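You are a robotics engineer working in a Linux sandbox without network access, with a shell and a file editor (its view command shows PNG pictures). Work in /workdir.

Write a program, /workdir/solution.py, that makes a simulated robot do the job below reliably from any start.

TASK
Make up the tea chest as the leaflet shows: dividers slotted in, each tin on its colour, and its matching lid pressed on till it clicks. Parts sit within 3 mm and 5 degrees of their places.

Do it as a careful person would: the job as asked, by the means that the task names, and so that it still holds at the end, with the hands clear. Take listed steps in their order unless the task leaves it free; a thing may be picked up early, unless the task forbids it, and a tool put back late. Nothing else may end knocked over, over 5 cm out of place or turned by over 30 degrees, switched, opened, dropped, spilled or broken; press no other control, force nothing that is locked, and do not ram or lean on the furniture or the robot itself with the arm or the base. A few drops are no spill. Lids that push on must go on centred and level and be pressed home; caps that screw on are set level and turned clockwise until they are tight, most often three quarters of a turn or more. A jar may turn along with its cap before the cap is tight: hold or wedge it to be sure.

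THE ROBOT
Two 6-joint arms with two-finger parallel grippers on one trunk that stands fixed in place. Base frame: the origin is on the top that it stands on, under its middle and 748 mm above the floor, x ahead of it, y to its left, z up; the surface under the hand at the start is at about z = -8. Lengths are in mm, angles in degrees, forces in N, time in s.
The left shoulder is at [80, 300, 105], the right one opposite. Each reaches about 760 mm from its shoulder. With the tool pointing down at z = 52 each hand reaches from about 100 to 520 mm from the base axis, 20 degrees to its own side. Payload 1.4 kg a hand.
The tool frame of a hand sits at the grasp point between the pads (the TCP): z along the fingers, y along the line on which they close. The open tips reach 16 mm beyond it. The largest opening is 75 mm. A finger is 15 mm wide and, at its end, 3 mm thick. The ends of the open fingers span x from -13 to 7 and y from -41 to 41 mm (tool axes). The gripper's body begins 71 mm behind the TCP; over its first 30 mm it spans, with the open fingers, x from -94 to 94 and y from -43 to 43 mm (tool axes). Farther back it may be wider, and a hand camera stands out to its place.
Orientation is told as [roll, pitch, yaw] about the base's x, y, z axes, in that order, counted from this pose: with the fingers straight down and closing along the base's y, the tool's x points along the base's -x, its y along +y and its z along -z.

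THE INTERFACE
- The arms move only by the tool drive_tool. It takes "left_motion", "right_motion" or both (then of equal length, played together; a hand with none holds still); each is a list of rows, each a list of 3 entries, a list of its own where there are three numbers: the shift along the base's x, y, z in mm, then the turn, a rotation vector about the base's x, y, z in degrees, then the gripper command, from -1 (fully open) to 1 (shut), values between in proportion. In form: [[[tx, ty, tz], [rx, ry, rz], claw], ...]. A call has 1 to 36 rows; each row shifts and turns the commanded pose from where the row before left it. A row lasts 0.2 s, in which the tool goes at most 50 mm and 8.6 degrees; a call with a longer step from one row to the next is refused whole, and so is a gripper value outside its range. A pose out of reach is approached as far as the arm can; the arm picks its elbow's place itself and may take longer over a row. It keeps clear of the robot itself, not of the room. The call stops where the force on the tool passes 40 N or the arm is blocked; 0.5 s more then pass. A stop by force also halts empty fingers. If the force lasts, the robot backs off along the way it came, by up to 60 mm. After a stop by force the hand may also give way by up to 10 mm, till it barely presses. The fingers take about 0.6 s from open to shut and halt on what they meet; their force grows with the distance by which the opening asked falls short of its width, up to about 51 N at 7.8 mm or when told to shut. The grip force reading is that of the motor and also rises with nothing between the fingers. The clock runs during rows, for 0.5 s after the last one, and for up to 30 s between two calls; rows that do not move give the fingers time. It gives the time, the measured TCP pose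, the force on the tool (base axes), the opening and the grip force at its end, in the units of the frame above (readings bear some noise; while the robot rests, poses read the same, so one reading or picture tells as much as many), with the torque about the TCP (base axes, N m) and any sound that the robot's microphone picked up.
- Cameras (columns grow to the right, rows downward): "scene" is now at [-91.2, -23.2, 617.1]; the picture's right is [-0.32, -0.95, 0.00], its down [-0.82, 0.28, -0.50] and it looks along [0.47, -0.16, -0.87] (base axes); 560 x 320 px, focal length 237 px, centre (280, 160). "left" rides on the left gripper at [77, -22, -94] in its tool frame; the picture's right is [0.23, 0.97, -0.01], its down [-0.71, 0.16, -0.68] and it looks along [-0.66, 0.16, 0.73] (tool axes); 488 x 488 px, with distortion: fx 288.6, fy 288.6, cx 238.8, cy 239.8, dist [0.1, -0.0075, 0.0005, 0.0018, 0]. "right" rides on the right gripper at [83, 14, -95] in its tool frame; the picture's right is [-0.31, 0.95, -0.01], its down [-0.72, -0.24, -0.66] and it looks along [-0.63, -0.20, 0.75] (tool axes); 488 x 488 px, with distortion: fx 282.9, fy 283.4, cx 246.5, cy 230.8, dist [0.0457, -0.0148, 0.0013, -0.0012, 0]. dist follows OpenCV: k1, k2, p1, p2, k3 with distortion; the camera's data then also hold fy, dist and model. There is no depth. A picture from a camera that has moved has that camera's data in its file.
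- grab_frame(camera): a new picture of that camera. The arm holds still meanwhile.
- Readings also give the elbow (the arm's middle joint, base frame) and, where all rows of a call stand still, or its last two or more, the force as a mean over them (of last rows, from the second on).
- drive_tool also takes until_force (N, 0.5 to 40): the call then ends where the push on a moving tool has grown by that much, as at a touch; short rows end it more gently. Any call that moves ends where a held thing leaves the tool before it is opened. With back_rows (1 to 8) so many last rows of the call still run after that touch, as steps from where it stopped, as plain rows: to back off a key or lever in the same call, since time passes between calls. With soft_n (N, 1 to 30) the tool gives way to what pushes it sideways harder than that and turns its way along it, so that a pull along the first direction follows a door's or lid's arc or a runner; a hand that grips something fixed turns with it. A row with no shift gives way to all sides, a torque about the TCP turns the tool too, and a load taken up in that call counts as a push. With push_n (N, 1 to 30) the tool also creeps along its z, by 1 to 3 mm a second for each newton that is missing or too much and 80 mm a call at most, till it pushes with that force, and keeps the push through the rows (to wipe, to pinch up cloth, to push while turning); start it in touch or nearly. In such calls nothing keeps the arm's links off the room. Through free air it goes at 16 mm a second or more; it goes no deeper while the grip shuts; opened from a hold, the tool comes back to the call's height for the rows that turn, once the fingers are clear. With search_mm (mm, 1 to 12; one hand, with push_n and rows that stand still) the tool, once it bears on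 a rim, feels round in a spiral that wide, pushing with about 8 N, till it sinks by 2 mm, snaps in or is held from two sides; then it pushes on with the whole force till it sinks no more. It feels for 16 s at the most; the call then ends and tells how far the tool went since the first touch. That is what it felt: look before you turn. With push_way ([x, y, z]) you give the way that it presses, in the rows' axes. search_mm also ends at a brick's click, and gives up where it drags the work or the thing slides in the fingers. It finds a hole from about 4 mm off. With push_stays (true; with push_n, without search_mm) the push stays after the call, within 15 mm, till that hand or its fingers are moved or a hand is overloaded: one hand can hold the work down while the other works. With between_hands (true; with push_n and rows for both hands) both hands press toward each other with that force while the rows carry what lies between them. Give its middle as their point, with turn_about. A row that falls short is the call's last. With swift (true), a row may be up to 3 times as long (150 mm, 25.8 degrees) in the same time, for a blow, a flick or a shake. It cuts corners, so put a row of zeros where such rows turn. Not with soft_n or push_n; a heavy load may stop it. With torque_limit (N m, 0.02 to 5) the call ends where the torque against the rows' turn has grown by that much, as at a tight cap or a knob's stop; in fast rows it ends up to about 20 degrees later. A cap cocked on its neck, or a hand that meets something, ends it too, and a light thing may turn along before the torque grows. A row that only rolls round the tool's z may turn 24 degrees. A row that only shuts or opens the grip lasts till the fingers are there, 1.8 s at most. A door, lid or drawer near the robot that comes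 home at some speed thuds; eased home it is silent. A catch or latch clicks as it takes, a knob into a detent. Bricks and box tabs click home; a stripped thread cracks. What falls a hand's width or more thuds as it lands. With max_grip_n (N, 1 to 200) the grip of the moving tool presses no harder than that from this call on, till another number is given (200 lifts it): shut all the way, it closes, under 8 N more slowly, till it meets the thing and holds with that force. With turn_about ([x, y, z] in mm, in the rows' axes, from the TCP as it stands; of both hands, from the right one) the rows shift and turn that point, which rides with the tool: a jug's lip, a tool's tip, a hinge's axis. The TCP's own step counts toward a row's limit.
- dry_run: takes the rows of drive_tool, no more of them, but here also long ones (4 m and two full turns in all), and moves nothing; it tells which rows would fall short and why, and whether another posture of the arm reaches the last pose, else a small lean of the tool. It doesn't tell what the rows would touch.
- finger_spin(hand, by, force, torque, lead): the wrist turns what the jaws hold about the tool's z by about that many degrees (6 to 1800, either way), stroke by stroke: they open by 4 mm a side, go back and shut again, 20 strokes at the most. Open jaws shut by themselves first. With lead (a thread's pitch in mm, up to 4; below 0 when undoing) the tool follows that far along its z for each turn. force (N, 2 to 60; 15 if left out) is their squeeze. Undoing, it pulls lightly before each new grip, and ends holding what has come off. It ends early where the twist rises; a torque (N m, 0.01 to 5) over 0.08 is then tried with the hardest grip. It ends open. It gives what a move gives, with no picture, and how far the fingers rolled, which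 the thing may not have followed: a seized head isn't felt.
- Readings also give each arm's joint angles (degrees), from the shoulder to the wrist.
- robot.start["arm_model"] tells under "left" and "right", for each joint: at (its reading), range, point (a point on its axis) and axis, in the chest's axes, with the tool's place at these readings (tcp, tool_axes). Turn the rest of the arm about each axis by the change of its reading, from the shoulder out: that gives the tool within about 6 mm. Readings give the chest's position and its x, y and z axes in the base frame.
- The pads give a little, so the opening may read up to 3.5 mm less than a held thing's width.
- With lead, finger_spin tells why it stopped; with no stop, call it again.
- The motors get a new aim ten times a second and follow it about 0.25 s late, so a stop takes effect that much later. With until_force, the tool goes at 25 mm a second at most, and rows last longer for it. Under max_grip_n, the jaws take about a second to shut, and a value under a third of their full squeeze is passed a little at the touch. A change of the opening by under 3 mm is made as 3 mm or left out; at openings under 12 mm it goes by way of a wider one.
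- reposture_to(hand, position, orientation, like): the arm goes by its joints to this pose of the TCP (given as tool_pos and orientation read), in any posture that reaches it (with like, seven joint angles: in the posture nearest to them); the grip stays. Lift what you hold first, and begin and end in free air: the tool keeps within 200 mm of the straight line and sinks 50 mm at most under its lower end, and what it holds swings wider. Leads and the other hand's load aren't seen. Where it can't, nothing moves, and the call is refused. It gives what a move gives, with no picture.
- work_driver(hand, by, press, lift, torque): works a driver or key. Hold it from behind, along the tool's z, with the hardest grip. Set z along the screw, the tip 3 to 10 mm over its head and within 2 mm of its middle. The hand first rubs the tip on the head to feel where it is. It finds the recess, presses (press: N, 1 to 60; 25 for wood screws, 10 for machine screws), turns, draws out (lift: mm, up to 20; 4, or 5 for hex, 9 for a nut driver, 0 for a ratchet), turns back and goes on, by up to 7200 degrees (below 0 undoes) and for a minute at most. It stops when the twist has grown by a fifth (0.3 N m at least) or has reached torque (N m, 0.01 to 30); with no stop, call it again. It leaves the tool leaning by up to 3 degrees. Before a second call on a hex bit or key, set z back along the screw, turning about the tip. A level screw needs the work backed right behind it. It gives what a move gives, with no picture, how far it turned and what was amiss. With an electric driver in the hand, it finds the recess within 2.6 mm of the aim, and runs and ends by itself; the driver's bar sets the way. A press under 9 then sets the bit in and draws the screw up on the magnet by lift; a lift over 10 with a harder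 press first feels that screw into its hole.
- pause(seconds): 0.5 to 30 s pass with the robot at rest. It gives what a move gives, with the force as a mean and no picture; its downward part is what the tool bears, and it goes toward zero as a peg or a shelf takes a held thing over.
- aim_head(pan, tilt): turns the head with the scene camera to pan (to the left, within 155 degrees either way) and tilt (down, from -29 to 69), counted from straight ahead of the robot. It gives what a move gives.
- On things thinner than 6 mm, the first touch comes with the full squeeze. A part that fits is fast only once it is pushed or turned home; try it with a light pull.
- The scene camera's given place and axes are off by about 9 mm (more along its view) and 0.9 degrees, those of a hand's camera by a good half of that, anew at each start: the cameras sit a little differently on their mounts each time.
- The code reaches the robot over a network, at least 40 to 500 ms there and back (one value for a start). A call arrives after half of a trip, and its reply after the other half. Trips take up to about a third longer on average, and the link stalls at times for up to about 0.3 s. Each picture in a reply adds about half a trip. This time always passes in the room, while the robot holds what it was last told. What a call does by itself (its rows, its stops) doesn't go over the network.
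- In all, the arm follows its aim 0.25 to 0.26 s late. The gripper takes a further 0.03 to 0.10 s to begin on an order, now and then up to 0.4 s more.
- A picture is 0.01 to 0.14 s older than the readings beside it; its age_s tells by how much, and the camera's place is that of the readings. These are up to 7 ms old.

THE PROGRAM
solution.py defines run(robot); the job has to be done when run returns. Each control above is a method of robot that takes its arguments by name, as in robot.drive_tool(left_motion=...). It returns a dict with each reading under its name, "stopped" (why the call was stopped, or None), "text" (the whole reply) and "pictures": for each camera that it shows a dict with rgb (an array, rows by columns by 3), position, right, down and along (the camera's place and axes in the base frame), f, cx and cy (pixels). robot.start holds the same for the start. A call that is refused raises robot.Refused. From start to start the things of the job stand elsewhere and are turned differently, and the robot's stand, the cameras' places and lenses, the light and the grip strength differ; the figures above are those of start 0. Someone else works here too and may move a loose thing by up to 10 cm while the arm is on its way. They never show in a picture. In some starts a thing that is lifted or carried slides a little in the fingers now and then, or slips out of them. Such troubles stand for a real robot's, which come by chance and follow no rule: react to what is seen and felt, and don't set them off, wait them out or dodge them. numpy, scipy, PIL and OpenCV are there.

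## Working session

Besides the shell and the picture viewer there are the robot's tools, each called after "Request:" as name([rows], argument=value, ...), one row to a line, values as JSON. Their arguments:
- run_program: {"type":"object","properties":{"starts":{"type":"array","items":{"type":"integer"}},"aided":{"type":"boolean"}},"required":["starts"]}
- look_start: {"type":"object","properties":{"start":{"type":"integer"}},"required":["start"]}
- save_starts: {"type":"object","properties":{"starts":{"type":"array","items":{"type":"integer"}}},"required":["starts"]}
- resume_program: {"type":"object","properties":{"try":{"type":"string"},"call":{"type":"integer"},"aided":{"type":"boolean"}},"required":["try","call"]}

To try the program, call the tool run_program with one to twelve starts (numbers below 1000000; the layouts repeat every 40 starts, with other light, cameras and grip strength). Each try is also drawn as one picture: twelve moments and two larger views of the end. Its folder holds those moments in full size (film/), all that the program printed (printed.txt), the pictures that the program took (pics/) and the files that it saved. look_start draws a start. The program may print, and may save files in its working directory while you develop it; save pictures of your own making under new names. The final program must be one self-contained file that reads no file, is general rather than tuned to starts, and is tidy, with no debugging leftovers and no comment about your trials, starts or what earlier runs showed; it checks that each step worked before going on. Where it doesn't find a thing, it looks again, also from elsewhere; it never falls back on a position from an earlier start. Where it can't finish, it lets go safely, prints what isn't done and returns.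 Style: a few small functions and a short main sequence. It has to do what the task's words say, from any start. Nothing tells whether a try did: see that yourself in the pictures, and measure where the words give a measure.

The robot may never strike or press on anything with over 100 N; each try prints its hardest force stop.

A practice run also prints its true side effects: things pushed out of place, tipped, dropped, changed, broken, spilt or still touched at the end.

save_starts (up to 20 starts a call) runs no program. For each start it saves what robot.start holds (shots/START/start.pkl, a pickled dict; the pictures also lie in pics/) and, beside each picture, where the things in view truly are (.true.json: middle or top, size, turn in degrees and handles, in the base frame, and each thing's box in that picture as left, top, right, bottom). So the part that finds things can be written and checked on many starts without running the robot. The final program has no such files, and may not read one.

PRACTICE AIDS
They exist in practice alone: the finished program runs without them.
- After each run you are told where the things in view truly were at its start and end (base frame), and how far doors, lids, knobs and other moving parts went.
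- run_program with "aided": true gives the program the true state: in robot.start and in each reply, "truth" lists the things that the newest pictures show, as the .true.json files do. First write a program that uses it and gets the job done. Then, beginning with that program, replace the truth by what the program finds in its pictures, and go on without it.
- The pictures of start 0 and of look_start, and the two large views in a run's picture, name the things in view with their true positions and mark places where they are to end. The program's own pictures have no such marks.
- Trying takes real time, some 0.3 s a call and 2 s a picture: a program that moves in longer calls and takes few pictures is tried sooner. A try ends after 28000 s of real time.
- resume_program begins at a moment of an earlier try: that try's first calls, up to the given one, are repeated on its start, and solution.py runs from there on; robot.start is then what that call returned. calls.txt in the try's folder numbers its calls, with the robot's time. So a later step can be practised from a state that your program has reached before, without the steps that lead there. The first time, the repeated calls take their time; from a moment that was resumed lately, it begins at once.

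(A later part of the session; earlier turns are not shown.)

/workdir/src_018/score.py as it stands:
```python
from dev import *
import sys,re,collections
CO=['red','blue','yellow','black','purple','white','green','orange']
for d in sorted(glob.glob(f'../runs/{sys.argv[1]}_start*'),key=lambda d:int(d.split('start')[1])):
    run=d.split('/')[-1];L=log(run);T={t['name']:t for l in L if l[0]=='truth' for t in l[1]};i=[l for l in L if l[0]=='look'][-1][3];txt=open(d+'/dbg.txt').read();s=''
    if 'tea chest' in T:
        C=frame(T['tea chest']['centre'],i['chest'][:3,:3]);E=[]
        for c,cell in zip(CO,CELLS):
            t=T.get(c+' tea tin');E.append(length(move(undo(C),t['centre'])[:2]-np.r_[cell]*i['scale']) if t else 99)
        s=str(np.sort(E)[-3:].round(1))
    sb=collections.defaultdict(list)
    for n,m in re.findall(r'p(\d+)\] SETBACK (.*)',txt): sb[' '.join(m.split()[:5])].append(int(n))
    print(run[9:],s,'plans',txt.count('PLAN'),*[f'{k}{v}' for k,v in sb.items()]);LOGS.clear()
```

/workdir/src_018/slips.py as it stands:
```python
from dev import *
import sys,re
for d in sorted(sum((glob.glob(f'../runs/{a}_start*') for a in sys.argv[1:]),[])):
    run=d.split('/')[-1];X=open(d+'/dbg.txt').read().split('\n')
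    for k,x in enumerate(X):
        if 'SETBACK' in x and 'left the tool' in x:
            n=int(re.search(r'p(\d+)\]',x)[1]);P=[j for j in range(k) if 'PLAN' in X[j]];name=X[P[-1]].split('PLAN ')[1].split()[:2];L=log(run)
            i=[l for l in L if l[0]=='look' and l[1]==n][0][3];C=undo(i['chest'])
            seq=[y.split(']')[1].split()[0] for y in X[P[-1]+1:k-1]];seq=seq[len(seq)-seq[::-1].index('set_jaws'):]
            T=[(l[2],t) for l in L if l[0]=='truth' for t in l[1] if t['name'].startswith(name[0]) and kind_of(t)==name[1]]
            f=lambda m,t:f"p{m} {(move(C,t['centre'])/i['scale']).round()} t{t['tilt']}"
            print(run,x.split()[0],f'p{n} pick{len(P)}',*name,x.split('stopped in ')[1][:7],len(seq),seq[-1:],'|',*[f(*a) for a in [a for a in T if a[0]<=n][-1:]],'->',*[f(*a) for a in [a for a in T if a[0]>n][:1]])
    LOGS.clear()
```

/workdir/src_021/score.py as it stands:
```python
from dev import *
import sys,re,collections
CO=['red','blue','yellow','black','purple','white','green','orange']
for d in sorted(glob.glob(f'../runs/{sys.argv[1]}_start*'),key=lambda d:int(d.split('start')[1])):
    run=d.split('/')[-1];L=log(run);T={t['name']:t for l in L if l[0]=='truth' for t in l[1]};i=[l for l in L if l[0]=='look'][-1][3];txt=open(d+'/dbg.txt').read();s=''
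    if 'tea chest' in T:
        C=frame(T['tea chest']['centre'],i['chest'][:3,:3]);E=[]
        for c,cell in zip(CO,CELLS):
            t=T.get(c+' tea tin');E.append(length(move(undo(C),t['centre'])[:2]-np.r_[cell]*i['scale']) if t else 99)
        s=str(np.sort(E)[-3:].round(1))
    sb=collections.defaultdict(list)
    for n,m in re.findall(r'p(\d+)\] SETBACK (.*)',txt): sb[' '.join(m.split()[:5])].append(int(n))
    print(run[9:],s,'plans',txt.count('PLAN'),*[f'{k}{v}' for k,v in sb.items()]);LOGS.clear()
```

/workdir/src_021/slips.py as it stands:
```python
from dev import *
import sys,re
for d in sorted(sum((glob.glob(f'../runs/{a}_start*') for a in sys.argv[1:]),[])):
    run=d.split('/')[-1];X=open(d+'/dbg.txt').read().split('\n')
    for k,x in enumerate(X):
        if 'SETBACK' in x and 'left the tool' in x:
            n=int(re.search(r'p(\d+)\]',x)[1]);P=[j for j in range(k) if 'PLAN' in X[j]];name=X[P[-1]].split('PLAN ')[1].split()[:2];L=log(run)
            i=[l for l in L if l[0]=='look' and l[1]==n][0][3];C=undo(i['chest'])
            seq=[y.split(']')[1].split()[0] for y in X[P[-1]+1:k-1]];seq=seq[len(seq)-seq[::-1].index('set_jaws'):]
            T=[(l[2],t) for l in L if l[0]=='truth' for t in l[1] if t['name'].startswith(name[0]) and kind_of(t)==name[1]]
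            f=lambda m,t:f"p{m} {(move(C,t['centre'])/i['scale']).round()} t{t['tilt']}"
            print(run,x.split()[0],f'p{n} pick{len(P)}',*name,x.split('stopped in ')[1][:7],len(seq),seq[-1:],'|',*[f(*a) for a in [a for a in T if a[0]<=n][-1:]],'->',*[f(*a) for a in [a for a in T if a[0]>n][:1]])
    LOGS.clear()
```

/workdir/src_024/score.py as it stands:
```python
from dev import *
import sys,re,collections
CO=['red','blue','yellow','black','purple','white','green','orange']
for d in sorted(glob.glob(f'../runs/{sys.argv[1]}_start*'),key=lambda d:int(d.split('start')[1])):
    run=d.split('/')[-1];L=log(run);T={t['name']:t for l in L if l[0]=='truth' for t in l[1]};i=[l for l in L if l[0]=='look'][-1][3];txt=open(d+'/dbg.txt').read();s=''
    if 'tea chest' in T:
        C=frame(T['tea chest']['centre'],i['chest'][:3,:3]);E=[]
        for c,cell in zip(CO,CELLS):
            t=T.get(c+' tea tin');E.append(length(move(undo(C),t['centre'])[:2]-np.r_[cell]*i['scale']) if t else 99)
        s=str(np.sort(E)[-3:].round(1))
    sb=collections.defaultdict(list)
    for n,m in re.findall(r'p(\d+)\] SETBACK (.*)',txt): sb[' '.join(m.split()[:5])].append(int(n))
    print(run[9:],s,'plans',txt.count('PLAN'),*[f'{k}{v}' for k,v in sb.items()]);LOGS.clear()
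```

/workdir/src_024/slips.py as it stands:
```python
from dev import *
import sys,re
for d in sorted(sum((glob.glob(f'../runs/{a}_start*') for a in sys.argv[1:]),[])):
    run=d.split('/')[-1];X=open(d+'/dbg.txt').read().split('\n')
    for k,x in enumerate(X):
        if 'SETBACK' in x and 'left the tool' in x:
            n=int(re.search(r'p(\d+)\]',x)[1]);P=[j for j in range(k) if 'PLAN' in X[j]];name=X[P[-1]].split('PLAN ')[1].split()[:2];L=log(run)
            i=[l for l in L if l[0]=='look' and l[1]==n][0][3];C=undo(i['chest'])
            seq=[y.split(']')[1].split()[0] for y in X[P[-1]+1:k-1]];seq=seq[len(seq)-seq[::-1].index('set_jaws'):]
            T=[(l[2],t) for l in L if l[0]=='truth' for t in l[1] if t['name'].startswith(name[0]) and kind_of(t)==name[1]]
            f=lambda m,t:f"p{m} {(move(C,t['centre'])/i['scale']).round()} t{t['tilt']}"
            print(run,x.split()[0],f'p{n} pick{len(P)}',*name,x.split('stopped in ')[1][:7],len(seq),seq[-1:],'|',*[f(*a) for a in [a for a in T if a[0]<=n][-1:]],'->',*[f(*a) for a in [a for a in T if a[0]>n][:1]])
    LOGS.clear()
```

Request:
run_program(starts=[25,27,32,34,38,39,0,2,3,5,6,9], aided=true)

```text
start 25: the program ran to its end; ended at 1974 s after 1075 calls; force stops 0; side effects: none; picture: runs/025_start25/film.png
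truly, at the start (base frame, mm): long divider middle [319.0, 101.0, 22.0], turned 75.0 degrees; short divider middle [308.0, 251.0, 22.0], turned 75.0 degrees; short divider middle [286.0, 115.0, 22.0], turned 74.0 degrees; short divider middle [235.0, -24.0, 22.0], turned 75.0 degrees; black tea tin middle [560.0, 304.0, 32.0], turned 149.0 degrees; yellow tea tin middle [276.0, 293.0, 32.0], turned -98.0 degrees; blue tea tin middle [582.0, 358.0, 32.0], turned 9.0 degrees; red tea tin middle [379.0, 363.0, 32.0], turned 94.0 degrees; orange tea tin middle [460.0, 413.0, 32.0], turned -7.0 degrees; green tea tin middle [292.0, 352.0, 32.0], turned 166.0 degrees; white tea tin middle [473.0, 223.0, 32.0], turned 19.0 degrees; purple tea tin middle [585.0, 483.0, 13.0], turned -20.0 degrees; black tin lid middle [350.0, -310.0, 7.0], turned 141.0 degrees; yellow tin lid middle [180.0, -153.0, 9.0], turned -14.0 degrees; blue tin lid middle [319.0, -120.0, 9.0], turned -123.0 degrees; red tin lid middle [213.0, -219.0, 9.0], turned -151.0 degrees
truly, at the end (base frame, mm): long divider middle [434.0, 71.0, 28.0], turned -105.0 degrees; short divider middle [449.0, 128.0, 28.0], turned -14.0 degrees; short divider middle [434.0, 71.0, 28.0], turned 166.0 degrees; short divider middle [419.0, 14.0, 28.0], turned 166.0 degrees; black tea tin middle [486.0, 148.0, 38.0], turned 106.0 degrees; yellow tea tin middle [470.0, 91.0, 38.0], turned -132.0 degrees; blue tea tin middle [456.0, 35.0, 38.0], turned -62.0 degrees; red tea tin middle [441.0, -22.0, 38.0], turned 29.0 degrees; orange tea tin middle [428.0, 164.0, 38.0], turned -82.0 degrees; green tea tin middle [415.0, 107.0, 38.0], turned 98.0 degrees; white tea tin middle [398.0, 50.0, 38.0], turned -41.0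 degrees; purple tea tin middle [384.0, -7.0, 38.0], turned -28.0 degrees; black tin lid middle [486.0, 148.0, 65.0], turned -1.0 degrees; yellow tin lid middle [470.0, 91.0, 65.0], turned 35.0 degrees; blue tin lid middle [456.0, 35.0, 65.0], turned -108.0 degrees; red tin lid middle [441.0, -22.0, 65.0], turned -111.0 degrees
Not done: []
calls 1075 pics 222 real 2650 cpu 132 clock 1974.1 setbacks 2

start 27: the program ran to its end; ended at 1622 s after 985 calls; force stops 0; side effects: none; picture: runs/025_start27/film.png
truly, at the start (base frame, mm): long divider middle [357.0, -213.0, 25.0], turned 102.0 degrees; short divider middle [256.0, -77.0, 25.0], turned 104.0 degrees; short divider middle [291.0, -215.0, 25.0], turned 104.0 degrees; short divider middle [327.0, -353.0, 25.0], turned 104.0 degrees; black tea tin middle [463.0, 175.0, 35.0], turned -172.0 degrees; yellow tea tin middle [223.0, -102.0, 35.0], turned 139.0 degrees; blue tea tin middle [304.0, 78.0, 35.0], turned -148.0 degrees; red tea tin middle [428.0, 61.0, 35.0], turned -110.0 degrees; orange tea tin middle [243.0, -188.0, 35.0], turned -50.0 degrees; green tea tin middle [163.0, 173.0, 24.0], turned 92.0 degrees; white tea tin middle [184.0, 38.0, 35.0], turned 49.0 degrees; purple tea tin middle [270.0, 170.0, 35.0], turned 174.0 degrees; black tin lid middle [354.0, -618.0, 7.0], turned 79.0 degrees; yellow tin lid middle [402.0, -417.0, 12.0], turned -91.0 degrees; blue tin lid middle [561.0, -621.0, 1.0], turned -128.0 degrees; red tin lid middle [569.0, -334.0, 12.0], turned -77.0 degrees
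truly, at the end (base frame, mm): long divider middle [454.0, -173.0, 31.0], turned -76.0 degrees; short divider middle [439.0, -116.0, 31.0], turned 14.0 degrees; short divider middle [454.0, -173.0, 31.0], turned 14.0 degrees; short divider middle [469.0, -230.0, 31.0], turned -166.0 degrees; black tea tin middle [461.0, -79.0, 41.0], turned -169.0 degrees; yellow tea tin middle [476.0, -137.0, 41.0], turned -1.0 degrees; blue tea tin middle [488.0, -195.0, 41.0], turned 179.0 degrees; red tea tin middle [505.0, -251.0, 41.0], turned -178.0 degrees; orange tin lid middle [404.0, -96.0, 68.0], turned -5.0 degrees; white tin lid middle [432.0, -209.0, 68.0], turned -126.0 degrees; tea chest work board middle [402.0, -187.0, 7.0], turned -76.0 degrees
Not done: []
calls 985 pics 216 real 2376 cpu 139 clock 1622.3 setbacks 1

start 32: the program ran to its end; ended at 2211 s after 1186 calls; force stops 0; side effects: none; picture: runs/025_start32/film.png
truly, at the start (base frame, mm): long divider middle [269.0, 120.0, 20.0], turned -91.0 degrees; short divider middle [207.0, 243.0, 20.0], turned 94.0 degrees; short divider middle [215.0, 105.0, 20.0], turned 94.0 degrees; short divider middle [224.0, -32.0, 20.0], turned -86.0 degrees; black tea tin middle [267.0, 265.0, 30.0], turned -50.0 degrees; yellow tea tin middle [236.0, 505.0, 19.0], turned 114.0 degrees; blue tea tin middle [159.0, 306.0, 30.0], turned 81.0 degrees; red tea tin middle [372.0, 514.0, 19.0], turned 94.0 degrees; orange tea tin middle [253.0, 390.0, 30.0], turned 124.0 degrees; green tea tin middle [127.0, 492.0, 19.0], turned 64.0 degrees; white tea tin middle [396.0, 288.0, 30.0], turned -127.0 degrees; purple tea tin middle [455.0, 480.0, 30.0], turned -100.0 degrees; black tin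 lid middle [297.0, -293.0, -3.0], turned -138.0 degrees; yellow tin lid middle [226.0, -224.0, 7.0], turned 148.0 degrees; blue tin lid middle [307.0, -50.0, 7.0], turned -53.0 degrees; red tin lid middle [507.0, -155.0, 5.0], turned 47.0 degrees
truly, at the end (base frame, mm): long divider middle [378.0, 116.0, 26.0], turned -86.0 degrees; short divider middle [374.0, 173.0, 26.0], turned -176.0 degrees; short divider middle [378.0, 116.0, 26.0], turned -176.0 degrees; short divider middle [382.0, 59.0, 26.0], turned 4.0 degrees; black tea tin middle [400.0, 203.0, 35.0], turned -77.0 degrees; yellow tea tin middle [405.0, 147.0, 35.0], turned 29.0 degrees; blue tea tin middle [407.0, 90.0, 35.0], turned 115.0 degrees; orange tea tin middle [344.0, 199.0, 35.0], turned 63.0 degrees; green tea tin middle [348.0, 143.0, 35.0], turned -37.0 degrees; white tea tin middle [352.0, 85.0, 35.0], turned -169.0 degrees; purple tea tin middle [355.0, 29.0, 35.0], turned -171.0 degrees; black tin lid middle [400.0, 203.0, 62.0], turned 1.0 degrees; yellow tin lid middle [405.0, 147.0, 62.0], turned 179.0 degrees; blue tin lid middle [407.0, 90.0, 62.0], turned -37.0 degrees; orange tin lid middle [344.0, 199.0, 62.0], turned -176.0 degrees; green tin lid middle [348.0, 143.0, 62.0], turned 68.0 degrees
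Not done: []
calls 1186 pics 245 real 2846 cpu 149 clock 2211.2 setbacks 0

start 34: the program ran to its end; ended at 2175 s after 1152 calls; force stops 0; side effects: none; picture: runs/025_start34/film.png
truly, at the start (base frame, mm): long divider middle [283.0, 5.0, 24.0], turned -91.0 degrees; short divider middle [217.0, 127.0, 24.0], turned 87.0 degrees; short divider middle [236.0, 6.0, 24.0], turned 89.0 degrees; short divider middle [234.0, -129.0, 24.0], turned -91.0 degrees; black tea tin middle [402.0, 324.0, 34.0], turned 1.0 degrees; yellow tea tin middle [338.0, 174.0, 34.0], turned 84.0 degrees; blue tea tin middle [241.0, 237.0, 34.0], turned 30.0 degrees; red tea tin middle [326.0, 420.0, 16.0], turned -160.0 degrees; orange tea tin middle [397.0, 242.0, 34.0], turned -111.0 degrees; white tea tin middle [155.0, 150.0, 16.0], turned -86.0 degrees; purple tea tin middle [422.0, 405.0, 24.0], turned 98.0 degrees; black tin lid middle [460.0, -216.0, 12.0], turned 70.0 degrees; yellow tin lid middle [312.0, -175.0, 12.0], turned -38.0 degrees; blue tin lid middle [397.0, -200.0, 12.0], turned 130.0 degrees; red tin lid middle [391.0, -299.0, 12.0], turned 155.0 degrees; orange tin lid middle [276.0, -300.0, 12.0], turned -174.0 degrees
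truly, at the end (base frame, mm): long divider middle [395.0, 4.0, 30.0], turned -91.0 degrees; short divider middle [396.0, 60.0, 30.0], turned 179.0 degrees; short divider middle [396.0, 4.0, 30.0], turned -1.0 degrees; short divider middle [395.0, -52.0, 30.0], turned 179.0 degrees; black tea tin middle [424.0, 87.0, 39.0], turned -39.0 degrees; yellow tea tin middle [423.0, 32.0, 39.0], turned 64.0 degrees; blue tea tin middle [423.0, -24.0, 39.0], turned -16.0 degrees; red tea tin middle [423.0, -80.0, 39.0], turned 23.0 degrees; orange tea tin middle [368.0, 88.0, 39.0], turned -146.0 degrees; green tea tin middle [368.0, 32.0, 39.0], turned 50.0 degrees; white tea tin middle [367.0, -24.0, 39.0], turned 66.0 degrees; purple tea tin middle [367.0, -79.0, 39.0], turned 37.0 degrees; black tin lid middle [424.0, 87.0, 65.0], turned 155.0 degrees; yellow tin lid middle [423.0, 32.0, 65.0], turned -24.0 degrees; blue tin lid middle [423.0, -24.0, 65.0], turned 151.0 degrees; red tin lid middle [423.0, -80.0, 65.0], turned -175.0 degrees
Not done: []
calls 1152 pics 240 real 2812 cpu 181 clock 2174.5 setbacks 0

start 38: the program ran to its end; ended at 2913 s after 1301 calls; force stops 0; side effects: none; picture: runs/025_start38/film.png
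truly, at the start (base frame, mm): long divider middle [296.0, 147.0, 21.0], turned -103.0 degrees; short divider middle [235.0, 291.0, 21.0], turned 94.0 degrees; short divider middle [244.0, 150.0, 21.0], turned 94.0 degrees; short divider middle [254.0, 10.0, 21.0], turned 94.0 degrees; black tea tin middle [424.0, 320.0, 31.0], turned 3.0 degrees; yellow tea tin middle [201.0, 240.0, 31.0], turned 79.0 degrees; orange tea tin middle [207.0, 163.0, 31.0], turned 99.0 degrees; purple tea tin middle [304.0, 531.0, 31.0], turned 173.0 degrees; black tin lid middle [352.0, -58.0, 8.0], turned -79.0 degrees; yellow tin lid middle [220.0, -10.0, 8.0], turned 11.0 degrees; blue tin lid middle [505.0, -243.0, -3.0], turned -118.0 degrees; red tin lid middle [485.0, -3.0, 8.0], turned 126.0 degrees; orange tin lid middle [247.0, -135.0, 8.0], turned 29.0 degrees; green tin lid middle [336.0, -206.0, 8.0], turned 41.0 degrees; white tin lid middle [411.0, -131.0, 8.0], turned -29.0 degrees; purple tin lid middle [507.0, -114.0, 8.0], turned -36.0 degrees
truly, at the end (base frame, mm): long divider middle [410.0, 162.0, 27.0], turned -86.0 degrees; short divider middle [406.0, 220.0, 27.0], turned -176.0 degrees; short divider middle [410.0, 162.0, 27.0], turned -176.0 degrees; short divider middle [414.0, 103.0, 27.0], turned -176.0 degrees; black tea tin middle [434.0, 251.0, 37.0], turned -40.0 degrees; yellow tea tin middle [437.0, 192.0, 37.0], turned 41.0 degrees; blue tea tin middle [441.0, 135.0, 37.0], turned 81.0 degrees; red tea tin middle [446.0, 76.0, 37.0], turned -109.0 degrees; orange tea tin middle [375.0, 246.0, 37.0], turned 170.0 degrees; green tea tin middle [379.0, 188.0, 37.0], turned 73.0 degrees; white tea tin middle [384.0, 130.0, 37.0], turned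 -78.0 degrees; black tin lid middle [434.0, 251.0, 63.0], turned -42.0 degrees; yellow tin lid middle [437.0, 192.0, 63.0], turned 37.0 degrees; blue tin lid middle [441.0, 135.0, 63.0], turned -28.0 degrees; red tin lid middle [446.0, 76.0, 63.0], turned 99.0 degrees; orange tin lid middle [375.0, 246.0, 63.0], turned 94.0 degrees
Not done: []
calls 1301 pics 282 real 3669 cpu 452 clock 2912.8 setbacks 7

start 39: the program ran to its end; ended at 1838 s after 1001 calls; force stops 0; side effects: none; picture: runs/025_start39/film.png
truly, at the start (base frame, mm): long divider middle [293.0, 71.0, 30.0], turned 97.0 degrees; short divider middle [228.0, 205.0, 30.0], turned 97.0 degrees; short divider middle [245.0, 58.0, 30.0], turned 97.0 degrees; short divider middle [255.0, -58.0, 30.0], turned -36.0 degrees; black tea tin middle [413.0, 454.0, 39.0], turned -71.0 degrees; blue tea tin middle [197.0, 327.0, 39.0], turned -87.0 degrees; red tea tin middle [280.0, 218.0, 39.0], turned 122.0 degrees; orange tea tin middle [453.0, 274.0, 39.0], turned -11.0 degrees; green tea tin middle [191.0, 194.0, 39.0], turned -16.0 degrees; white tea tin middle [315.0, 270.0, 39.0], turned -4.0 degrees; purple tea tin middle [456.0, 463.0, 39.0], turned -111.0 degrees; black tin lid middle [429.0, -180.0, 17.0], turned -58.0 degrees; yellow tin lid middle [282.0, -254.0, 17.0], turned 177.0 degrees; blue tin lid middle [370.0, -181.0, 17.0], turned -25.0 degrees; red tin lid middle [400.0, -274.0, 17.0], turned -36.0 degrees; orange tin lid middle [515.0, -377.0, 6.0], turned -16.0 degrees
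truly, at the end (base frame, mm): long divider middle [409.0, 85.0, 35.0], turned 97.0 degrees; short divider middle [402.0, 142.0, 35.0], turned -173.0 degrees; short divider middle [409.0, 84.0, 35.0], turned -173.0 degrees; short divider middle [415.0, 27.0, 35.0], turned 7.0 degrees; black tea tin middle [427.0, 175.0, 45.0], turned -132.0 degrees; yellow tea tin middle [434.0, 118.0, 45.0], turned 166.0 degrees; blue tea tin middle [441.0, 59.0, 45.0], turned -173.0 degrees; orange tea tin middle [371.0, 168.0, 45.0], turned -44.0 degrees; green tea tin middle [376.0, 111.0, 45.0], turned -45.0 degrees; white tea tin middle [384.0, 53.0, 45.0], turned -34.0 degrees; purple tea tin middle [390.0, -5.0, 45.0], turned -172.0 degrees; black tin lid middle [427.0, 175.0, 72.0], turned 43.0 degrees; yellow tin lid middle [434.0, 118.0, 72.0], turned -62.0 degrees; blue tin lid middle [441.0, 59.0, 72.0], turned 77.0 degrees; orange tin lid middle [371.0, 168.0, 72.0], turned 111.0 degrees; green tin lid middle [376.0, 111.0, 72.0], turned -103.0 degrees
Not done: []
calls 1001 pics 215 real 2445 cpu 131 clock 1837.5 setbacks 0

start 0: the program ran to its end; ended at 2052 s after 1082 calls; force stops 0; side effects: none; picture: runs/025_start0/film.png
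truly, at the start (base frame, mm): long divider middle [318.0, -227.0, 21.0], turned -78.0 degrees; short divider middle [242.0, -102.0, 21.0], turned 102.0 degrees; short divider middle [272.0, -237.0, 21.0], turned 102.0 degrees; short divider middle [315.0, -358.0, 21.0], turned 98.0 degrees; black tea tin middle [215.0, -146.0, 31.0], turned 32.0 degrees; yellow tea tin middle [331.0, 185.0, 20.0], turned -87.0 degrees; blue tea tin middle [386.0, 37.0, 31.0], turned 64.0 degrees; red tea tin middle [265.0, 162.0, 20.0], turned 69.0 degrees; orange tea tin middle [429.0, 152.0, 31.0], turned -81.0 degrees; green tea tin middle [147.0, 148.0, 20.0], turned 34.0 degrees; white tea tin middle [171.0, 45.0, 31.0], turned 106.0 degrees; purple tea tin middle [295.0, -48.0, 31.0], turned 41.0 degrees; black tin lid middle [510.0, -653.0, -2.0], turned 66.0 degrees; yellow tin lid middle [283.0, -501.0, 8.0], turned -65.0 degrees; blue tin lid middle [422.0, -682.0, -2.0], turned -124.0 degrees; red tin lid middle [466.0, -401.0, 8.0], turned -88.0 degrees
truly, at the end (base frame, mm): orange tea tin middle [386.0, -125.0, 37.0], turned -156.0 degrees; tea chest work board middle [380.0, -214.0, 3.0], turned -78.0 degrees
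Not done: []
calls 1082 pics 235 real 2843 cpu 141 clock 2051.3 setbacks 2

start 2: the program ran to its end; ended at 1764 s after 1066 calls; force stops 0; side effects: none; picture: runs/025_start2/film.png
truly, at the start (base frame, mm): long divider middle [269.0, 74.0, 20.0], turned 74.0 degrees; short divider middle [217.0, 205.0, 20.0], turned 88.0 degrees; short divider middle [222.0, 76.0, 20.0], turned 87.0 degrees; short divider middle [216.0, -58.0, 20.0], turned 87.0 degrees; black tea tin middle [286.0, 404.0, 29.0], turned -105.0 degrees; yellow tea tin middle [234.0, 336.0, 29.0], turned -58.0 degrees; blue tea tin middle [459.0, 259.0, 29.0], turned 106.0 degrees; red tea tin middle [314.0, 279.0, 29.0], turned 30.0 degrees; orange tea tin middle [372.0, 377.0, 29.0], turned -51.0 degrees; green tea tin middle [405.0, 477.0, 19.0], turned 76.0 degrees; white tea tin middle [465.0, 335.0, 29.0], turned 85.0 degrees; purple tea tin middle [487.0, 478.0, 11.0], turned 172.0 degrees; yellow tin lid middle [340.0, -140.0, 7.0], turned -173.0 degrees; blue tin lid middle [353.0, -337.0, -3.0], turned -25.0 degrees; red tin lid middle [390.0, -199.0, 7.0], turned -84.0 degrees; orange tin lid middle [435.0, -335.0, -3.0], turned -64.0 degrees
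truly, at the end (base frame, mm): long divider middle [380.0, 69.0, 25.0], turned 87.0 degrees; short divider middle [383.0, 124.0, 25.0], turned 177.0 degrees; short divider middle [380.0, 69.0, 25.0], turned 177.0 degrees; short divider middle [377.0, 14.0, 25.0], turned 178.0 degrees; black tea tin middle [412.0, 151.0, 34.0], turned -162.0 degrees; yellow tea tin middle [409.0, 95.0, 34.0], turned -81.0 degrees; blue tea tin middle [406.0, 39.0, 34.0], turned 69.0 degrees; red tea tin middle [405.0, -16.0, 34.0], turned -3.0 degrees; orange tea tin middle [357.0, 154.0, 34.0], turned -113.0 degrees; green tea tin middle [354.0, 98.0, 34.0], turned 0.0 degrees; white tea tin middle [352.0, 42.0, 34.0], turned 25.0 degrees; purple tea tin middle [349.0, -13.0, 34.0], turned 62.0 degrees; black tin lid middle [412.0, 151.0, 60.0], turned -1.0 degrees; yellow tin lid middle [409.0, 95.0, 60.0], turned -128.0 degrees; blue tin lid middle [406.0, 40.0, 60.0], turned 26.0 degrees; orange tin lid middle [357.0, 154.0, 60.0], turned 53.0 degrees
Not done: []
calls 1066 pics 218 real 2429 cpu 128 clock 1763.9 setbacks 0

start 3: the program ran to its end; ended at 1869 s after 1006 calls; force stops 0; side effects: none; picture: runs/025_start3/film.png
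truly, at the start (base frame, mm): long divider middle [268.0, -74.0, 29.0], turned 92.0 degrees; short divider middle [242.0, 83.0, 29.0], turned 81.0 degrees; short divider middle [220.0, -55.0, 29.0], turned 81.0 degrees; short divider middle [199.0, -193.0, 29.0], turned 81.0 degrees; black tea tin middle [456.0, 94.0, 38.0], turned -48.0 degrees; yellow tea tin middle [291.0, 305.0, 38.0], turned -134.0 degrees; blue tea tin middle [180.0, -46.0, 38.0], turned 34.0 degrees; red tea tin middle [356.0, 233.0, 38.0], turned -162.0 degrees; orange tea tin middle [474.0, 218.0, 38.0], turned 135.0 degrees; green tea tin middle [352.0, 103.0, 38.0], turned -42.0 degrees; white tea tin middle [309.0, 141.0, 38.0], turned 108.0 degrees; purple tea tin middle [224.0, 194.0, 38.0], turned 57.0 degrees; black tin lid middle [169.0, -531.0, 5.0], turned -36.0 degrees; yellow tin lid middle [414.0, -354.0, 16.0], turned 152.0 degrees; red tin lid middle [408.0, -242.0, 16.0], turned -118.0 degrees; orange tin lid middle [282.0, -545.0, 5.0], turned -143.0 degrees
truly, at the end (base frame, mm): long divider middle [382.0, -81.0, 35.0], turned 81.0 degrees; short divider middle [391.0, -23.0, 35.0], turned -9.0 degrees; short divider middle [383.0, -80.0, 35.0], turned -9.0 degrees; short divider middle [374.0, -137.0, 35.0], turned -9.0 degrees; black tea tin middle [424.0, 1.0, 44.0], turned -60.0 degrees; yellow tea tin middle [415.0, -56.0, 44.0], turned -161.0 degrees; blue tea tin middle [407.0, -114.0, 44.0], turned -2.0 degrees; red tea tin middle [398.0, -171.0, 44.0], turned 87.0 degrees; orange tea tin middle [368.0, 9.0, 44.0], turned 97.0 degrees; green tea tin middle [357.0, -47.0, 44.0], turned -58.0 degrees; white tea tin middle [349.0, -105.0, 44.0], turned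 90.0 degrees; purple tea tin middle [340.0, -162.0, 44.0], turned -39.0 degrees; yellow tin lid middle [415.0, -56.0, 71.0], turned -176.0 degrees; red tin lid middle [398.0, -171.0, 71.0], turned 179.0 degrees; white tin lid middle [349.0, -105.0, 71.0], turned 179.0 degrees; purple tin lid middle [340.0, -162.0, 71.0], turned -23.0 degrees
Not done: []
calls 1006 pics 226 real 2510 cpu 119 clock 1868.7 setbacks 3

start 5: the program ran to its end; ended at 1760 s after 1046 calls; force stops 0; side effects: none; picture: runs/025_start5/film.png
truly, at the start (base frame, mm): long divider middle [286.0, -52.0, 24.0], turned 86.0 degrees; short divider middle [224.0, 91.0, 24.0], turned 78.0 degrees; short divider middle [242.0, -37.0, 24.0], turned -125.0 degrees; short divider middle [201.0, -196.0, 24.0], turned -79.0 degrees; black tea tin middle [223.0, 182.0, 34.0], turned 59.0 degrees; yellow tea tin middle [323.0, 169.0, 34.0], turned 70.0 degrees; blue tea tin middle [426.0, 101.0, 34.0], turned 54.0 degrees; red tea tin middle [456.0, 238.0, 34.0], turned 176.0 degrees; orange tea tin middle [429.0, 314.0, 34.0], turned 3.0 degrees; green tea tin middle [167.0, 339.0, 14.0], turned -89.0 degrees; white tea tin middle [445.0, 169.0, 34.0], turned 98.0 degrees; purple tea tin middle [351.0, 323.0, 34.0], turned -171.0 degrees; black tin lid middle [442.0, -426.0, 10.0], turned -27.0 degrees; yellow tin lid middle [200.0, -29.0, 10.0], turned -16.0 degrees; blue tin lid middle [493.0, -342.0, 10.0], turned -136.0 degrees; red tin lid middle [352.0, -411.0, 10.0], turned 179.0 degrees
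truly, at the end (base frame, mm): long divider middle [406.0, -61.0, 30.0], turned 86.0 degrees; short divider middle [412.0, -2.0, 30.0], turned -5.0 degrees; short divider middle [407.0, -61.0, 30.0], turned 175.0 degrees; short divider middle [402.0, -121.0, 30.0], turned 175.0 degrees; black tea tin middle [443.0, 26.0, 40.0], turned 33.0 degrees; yellow tea tin middle [439.0, -33.0, 40.0], turned 46.0 degrees; blue tea tin middle [435.0, -94.0, 40.0], turned 45.0 degrees; orange tea tin middle [384.0, 31.0, 40.0], turned -30.0 degrees; green tea tin middle [379.0, -29.0, 40.0], turned -21.0 degrees; white tea tin middle [376.0, -90.0, 40.0], turned 57.0 degrees; purple tea tin middle [371.0, -148.0, 40.0], turned 66.0 degrees; black tin lid middle [443.0, 26.0, 67.0], turned 27.0 degrees; orange tin lid middle [384.0, 31.0, 67.0], turned -133.0 degrees
Not done: []
calls 1046 pics 211 real 2622 cpu 133 clock 1760.4 setbacks 1

start 6: the program ran to its end; ended at 2146 s after 1149 calls; force stops 0; side effects: none; picture: runs/025_start6/film.png
truly, at the start (base frame, mm): long divider middle [275.0, 52.0, 23.0], turned 94.0 degrees; short divider middle [216.0, 186.0, 23.0], turned 94.0 degrees; short divider middle [227.0, 48.0, 23.0], turned 94.0 degrees; short divider middle [254.0, -88.0, 23.0], turned 94.0 degrees; black tea tin middle [458.0, 386.0, 32.0], turned -83.0 degrees; yellow tea tin middle [293.0, 323.0, 32.0], turned 173.0 degrees; blue tea tin middle [285.0, 231.0, 32.0], turned 153.0 degrees; orange tea tin middle [444.0, 264.0, 32.0], turned 41.0 degrees; green tea tin middle [329.0, 452.0, 22.0], turned 15.0 degrees; white tea tin middle [354.0, 298.0, 32.0], turned -12.0 degrees; black tin lid middle [331.0, -377.0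, -1.0], turned -175.0 degrees; yellow tin lid middle [466.0, -286.0, 10.0], turned 42.0 degrees; blue tin lid middle [339.0, -263.0, 10.0], turned -141.0 degrees; red tin lid middle [299.0, -178.0, 10.0], turned 158.0 degrees; orange tin lid middle [482.0, -372.0, -1.0], turned -123.0 degrees; green tin lid middle [192.0, -80.0, 10.0], turned -163.0 degrees
truly, at the end (base frame, mm): long divider middle [389.0, 62.0, 28.0], turned 95.0 degrees; short divider middle [384.0, 118.0, 28.0], turned -175.0 degrees; short divider middle [389.0, 61.0, 28.0], turned -175.0 degrees; short divider middle [394.0, 4.0, 28.0], turned 4.0 degrees; black tea tin middle [410.0, 149.0, 38.0], turned -128.0 degrees; yellow tea tin middle [415.0, 92.0, 38.0], turned 127.0 degrees; blue tea tin middle [419.0, 35.0, 38.0], turned 120.0 degrees; orange tea tin middle [354.0, 146.0, 38.0], turned 5.0 degrees; green tea tin middle [359.0, 87.0, 38.0], turned -65.0 degrees; white tea tin middle [363.0, 31.0, 38.0], turned -77.0 degrees; black tin lid middle [410.0, 149.0, 64.0], turned -55.0 degrees; yellow tin lid middle [415.0, 92.0, 64.0], turned 87.0 degrees; blue tin lid middle [419.0, 35.0, 64.0], turned -102.0 degrees; orange tin lid middle [354.0, 146.0, 64.0], turned -19.0 degrees; green tin lid middle [359.0, 87.0, 64.0], turned -129.0 degrees; white tin lid middle [363.0, 31.0, 64.0], turned -28.0 degrees
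Not done: ['purple tin', 'purple lid']
calls 1148 pics 236 real 2742 cpu 284 clock 2145.7 setbacks 10

start 9: the program ran to its end; ended at 1734 s after 1040 calls; force stops 0; side effects: none; picture: runs/025_start9/film.png
truly, at the start (base frame, mm): long divider middle [331.0, -161.0, 29.0], turned 104.0 degrees; short divider middle [248.0, -32.0, 29.0], turned 75.0 degrees; short divider middle [282.0, -173.0, 29.0], turned 104.0 degrees; short divider middle [316.0, -313.0, 29.0], turned -46.0 degrees; black tea tin middle [277.0, 194.0, 39.0], turned 95.0 degrees; yellow tea tin middle [335.0, 291.0, 19.0], turned 6.0 degrees; blue tea tin middle [303.0, 17.0, 39.0], turned 110.0 degrees; red tea tin middle [127.0, 119.0, 19.0], turned 106.0 degrees; orange tea tin middle [440.0, 33.0, 39.0], turned 107.0 degrees; green tea tin middle [235.0, 250.0, 19.0], turned 14.0 degrees; white tea tin middle [472.0, 137.0, 39.0], turned 113.0 degrees; purple tea tin middle [313.0, 91.0, 39.0], turned 71.0 degrees; black tin lid middle [394.0, -357.0, 15.0], turned -89.0 degrees; yellow tin lid middle [564.0, -337.0, 15.0], turned -135.0 degrees; blue tin lid middle [372.0, -635.0, 4.0], turned 163.0 degrees; red tin lid middle [488.0, -397.0, 15.0], turned -65.0 degrees
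truly, at the end (base frame, mm): long divider middle [448.0, -132.0, 34.0], turned -76.0 degrees; short divider middle [434.0, -74.0, 35.0], turned 13.0 degrees; short divider middle [448.0, -132.0, 35.0], turned 13.0 degrees; short divider middle [462.0, -190.0, 35.0], turned 13.0 degrees; black tea tin middle [457.0, -39.0, 44.0], turned 108.0 degrees; yellow tea tin middle [470.0, -96.0, 44.0], turned -102.0 degrees; blue tea tin middle [484.0, -155.0, 44.0], turned 119.0 degrees; red tea tin middle [498.0, -213.0, 44.0], turned -13.0 degrees; orange tea tin middle [397.0, -52.0, 44.0], turned 117.0 degrees; green tea tin middle [413.0, -110.0, 44.0], turned 167.0 degrees; white tea tin middle [426.0, -168.0, 44.0], turned 42.0 degrees; purple tea tin middle [441.0, -226.0, 44.0], turned 66.0 degrees; black tin lid middle [457.0, -39.0, 72.0], turned -45.0 degrees; yellow tin lid middle [470.0, -96.0, 72.0], turned -112.0 degrees; red tin lid middle [498.0, -213.0, 72.0], turned -40.0 degrees; orange tin lid middle [397.0, -52.0, 72.0], turned 60.0 degrees
Not done: []
calls 1040 pics 218 real 2499 cpu 133 clock 1734.0 setbacks 1
```

```bash
cd /workdir/src; export OMP_NUM_THREADS=1; python score.py 025; python slips.py 025; wc -l s*.py; ls /workdir/runs | tail -15
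```

```text
0 [1.2 1.4 1.4] plans 28 the fingers did not get[51] it is no longer where[91]
2 [1.3 1.5 1.7] plans 24
3 [0.9 1.3 1.9] plans 25 it is no longer where[94] a pose was out of[197, 198]
5 [1.6 1.6 2.2] plans 25 it is no longer where[107]
6 [  1.2   1.4 453.4] plans 30 a pose was out of[117, 118, 120, 122, 148, 150, 154, 156] there is no room for[151] the fingers did not get[153]
9 [1.2 1.4 1.8] plans 25 it is no longer where[94]
25 [1.7 1.7 1.8] plans 27 it is no longer where[149, 151]
27 [1.2 1.4 2.1] plans 22 it is no longer where[72]
32 [1.1 1.3 1.4] plans 26
34 [0.9 1.2 1.3] plans 23
38 [1.3 1.4 1.4] plans 31 it has not been found[80, 88] stopped in row 6 (left[112] it is no longer where[146] stopped in row 8 (left[148] the fingers did not get[151, 196]
39 [0.8 0.8 1.4] plans 24
025_start38 [1239s p112 pick7 blue tin row 6 ( 0 [] | p112 [-140.  306.   21.] t0 -> p113 [-138.  305.   21.] t0
025_start38 [1574s p148 pick13 white tin row 8 ( 0 [] | p148 [-30. 261.  21.] t0 -> p149 [-50. 305.  13.] t90
   220 s1_geo.py
   190 s2_vis.py
   136 s3_parts.py
   279 s4_find.py
   228 s5_arm.py
   368 s6_room.py
   129 s7_plan.py
   379 s8_job.py
    16 sb.py
    13 score.py
     8 sends.py
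    13 show.py
    13 slips.py
  1992 total
024_start36
024_start37
024_start38
025_start0
025_start2
025_start25
025_start27
025_start3
025_start32
025_start34
025_start38
025_start39
025_start5
025_start6
025_start9
```

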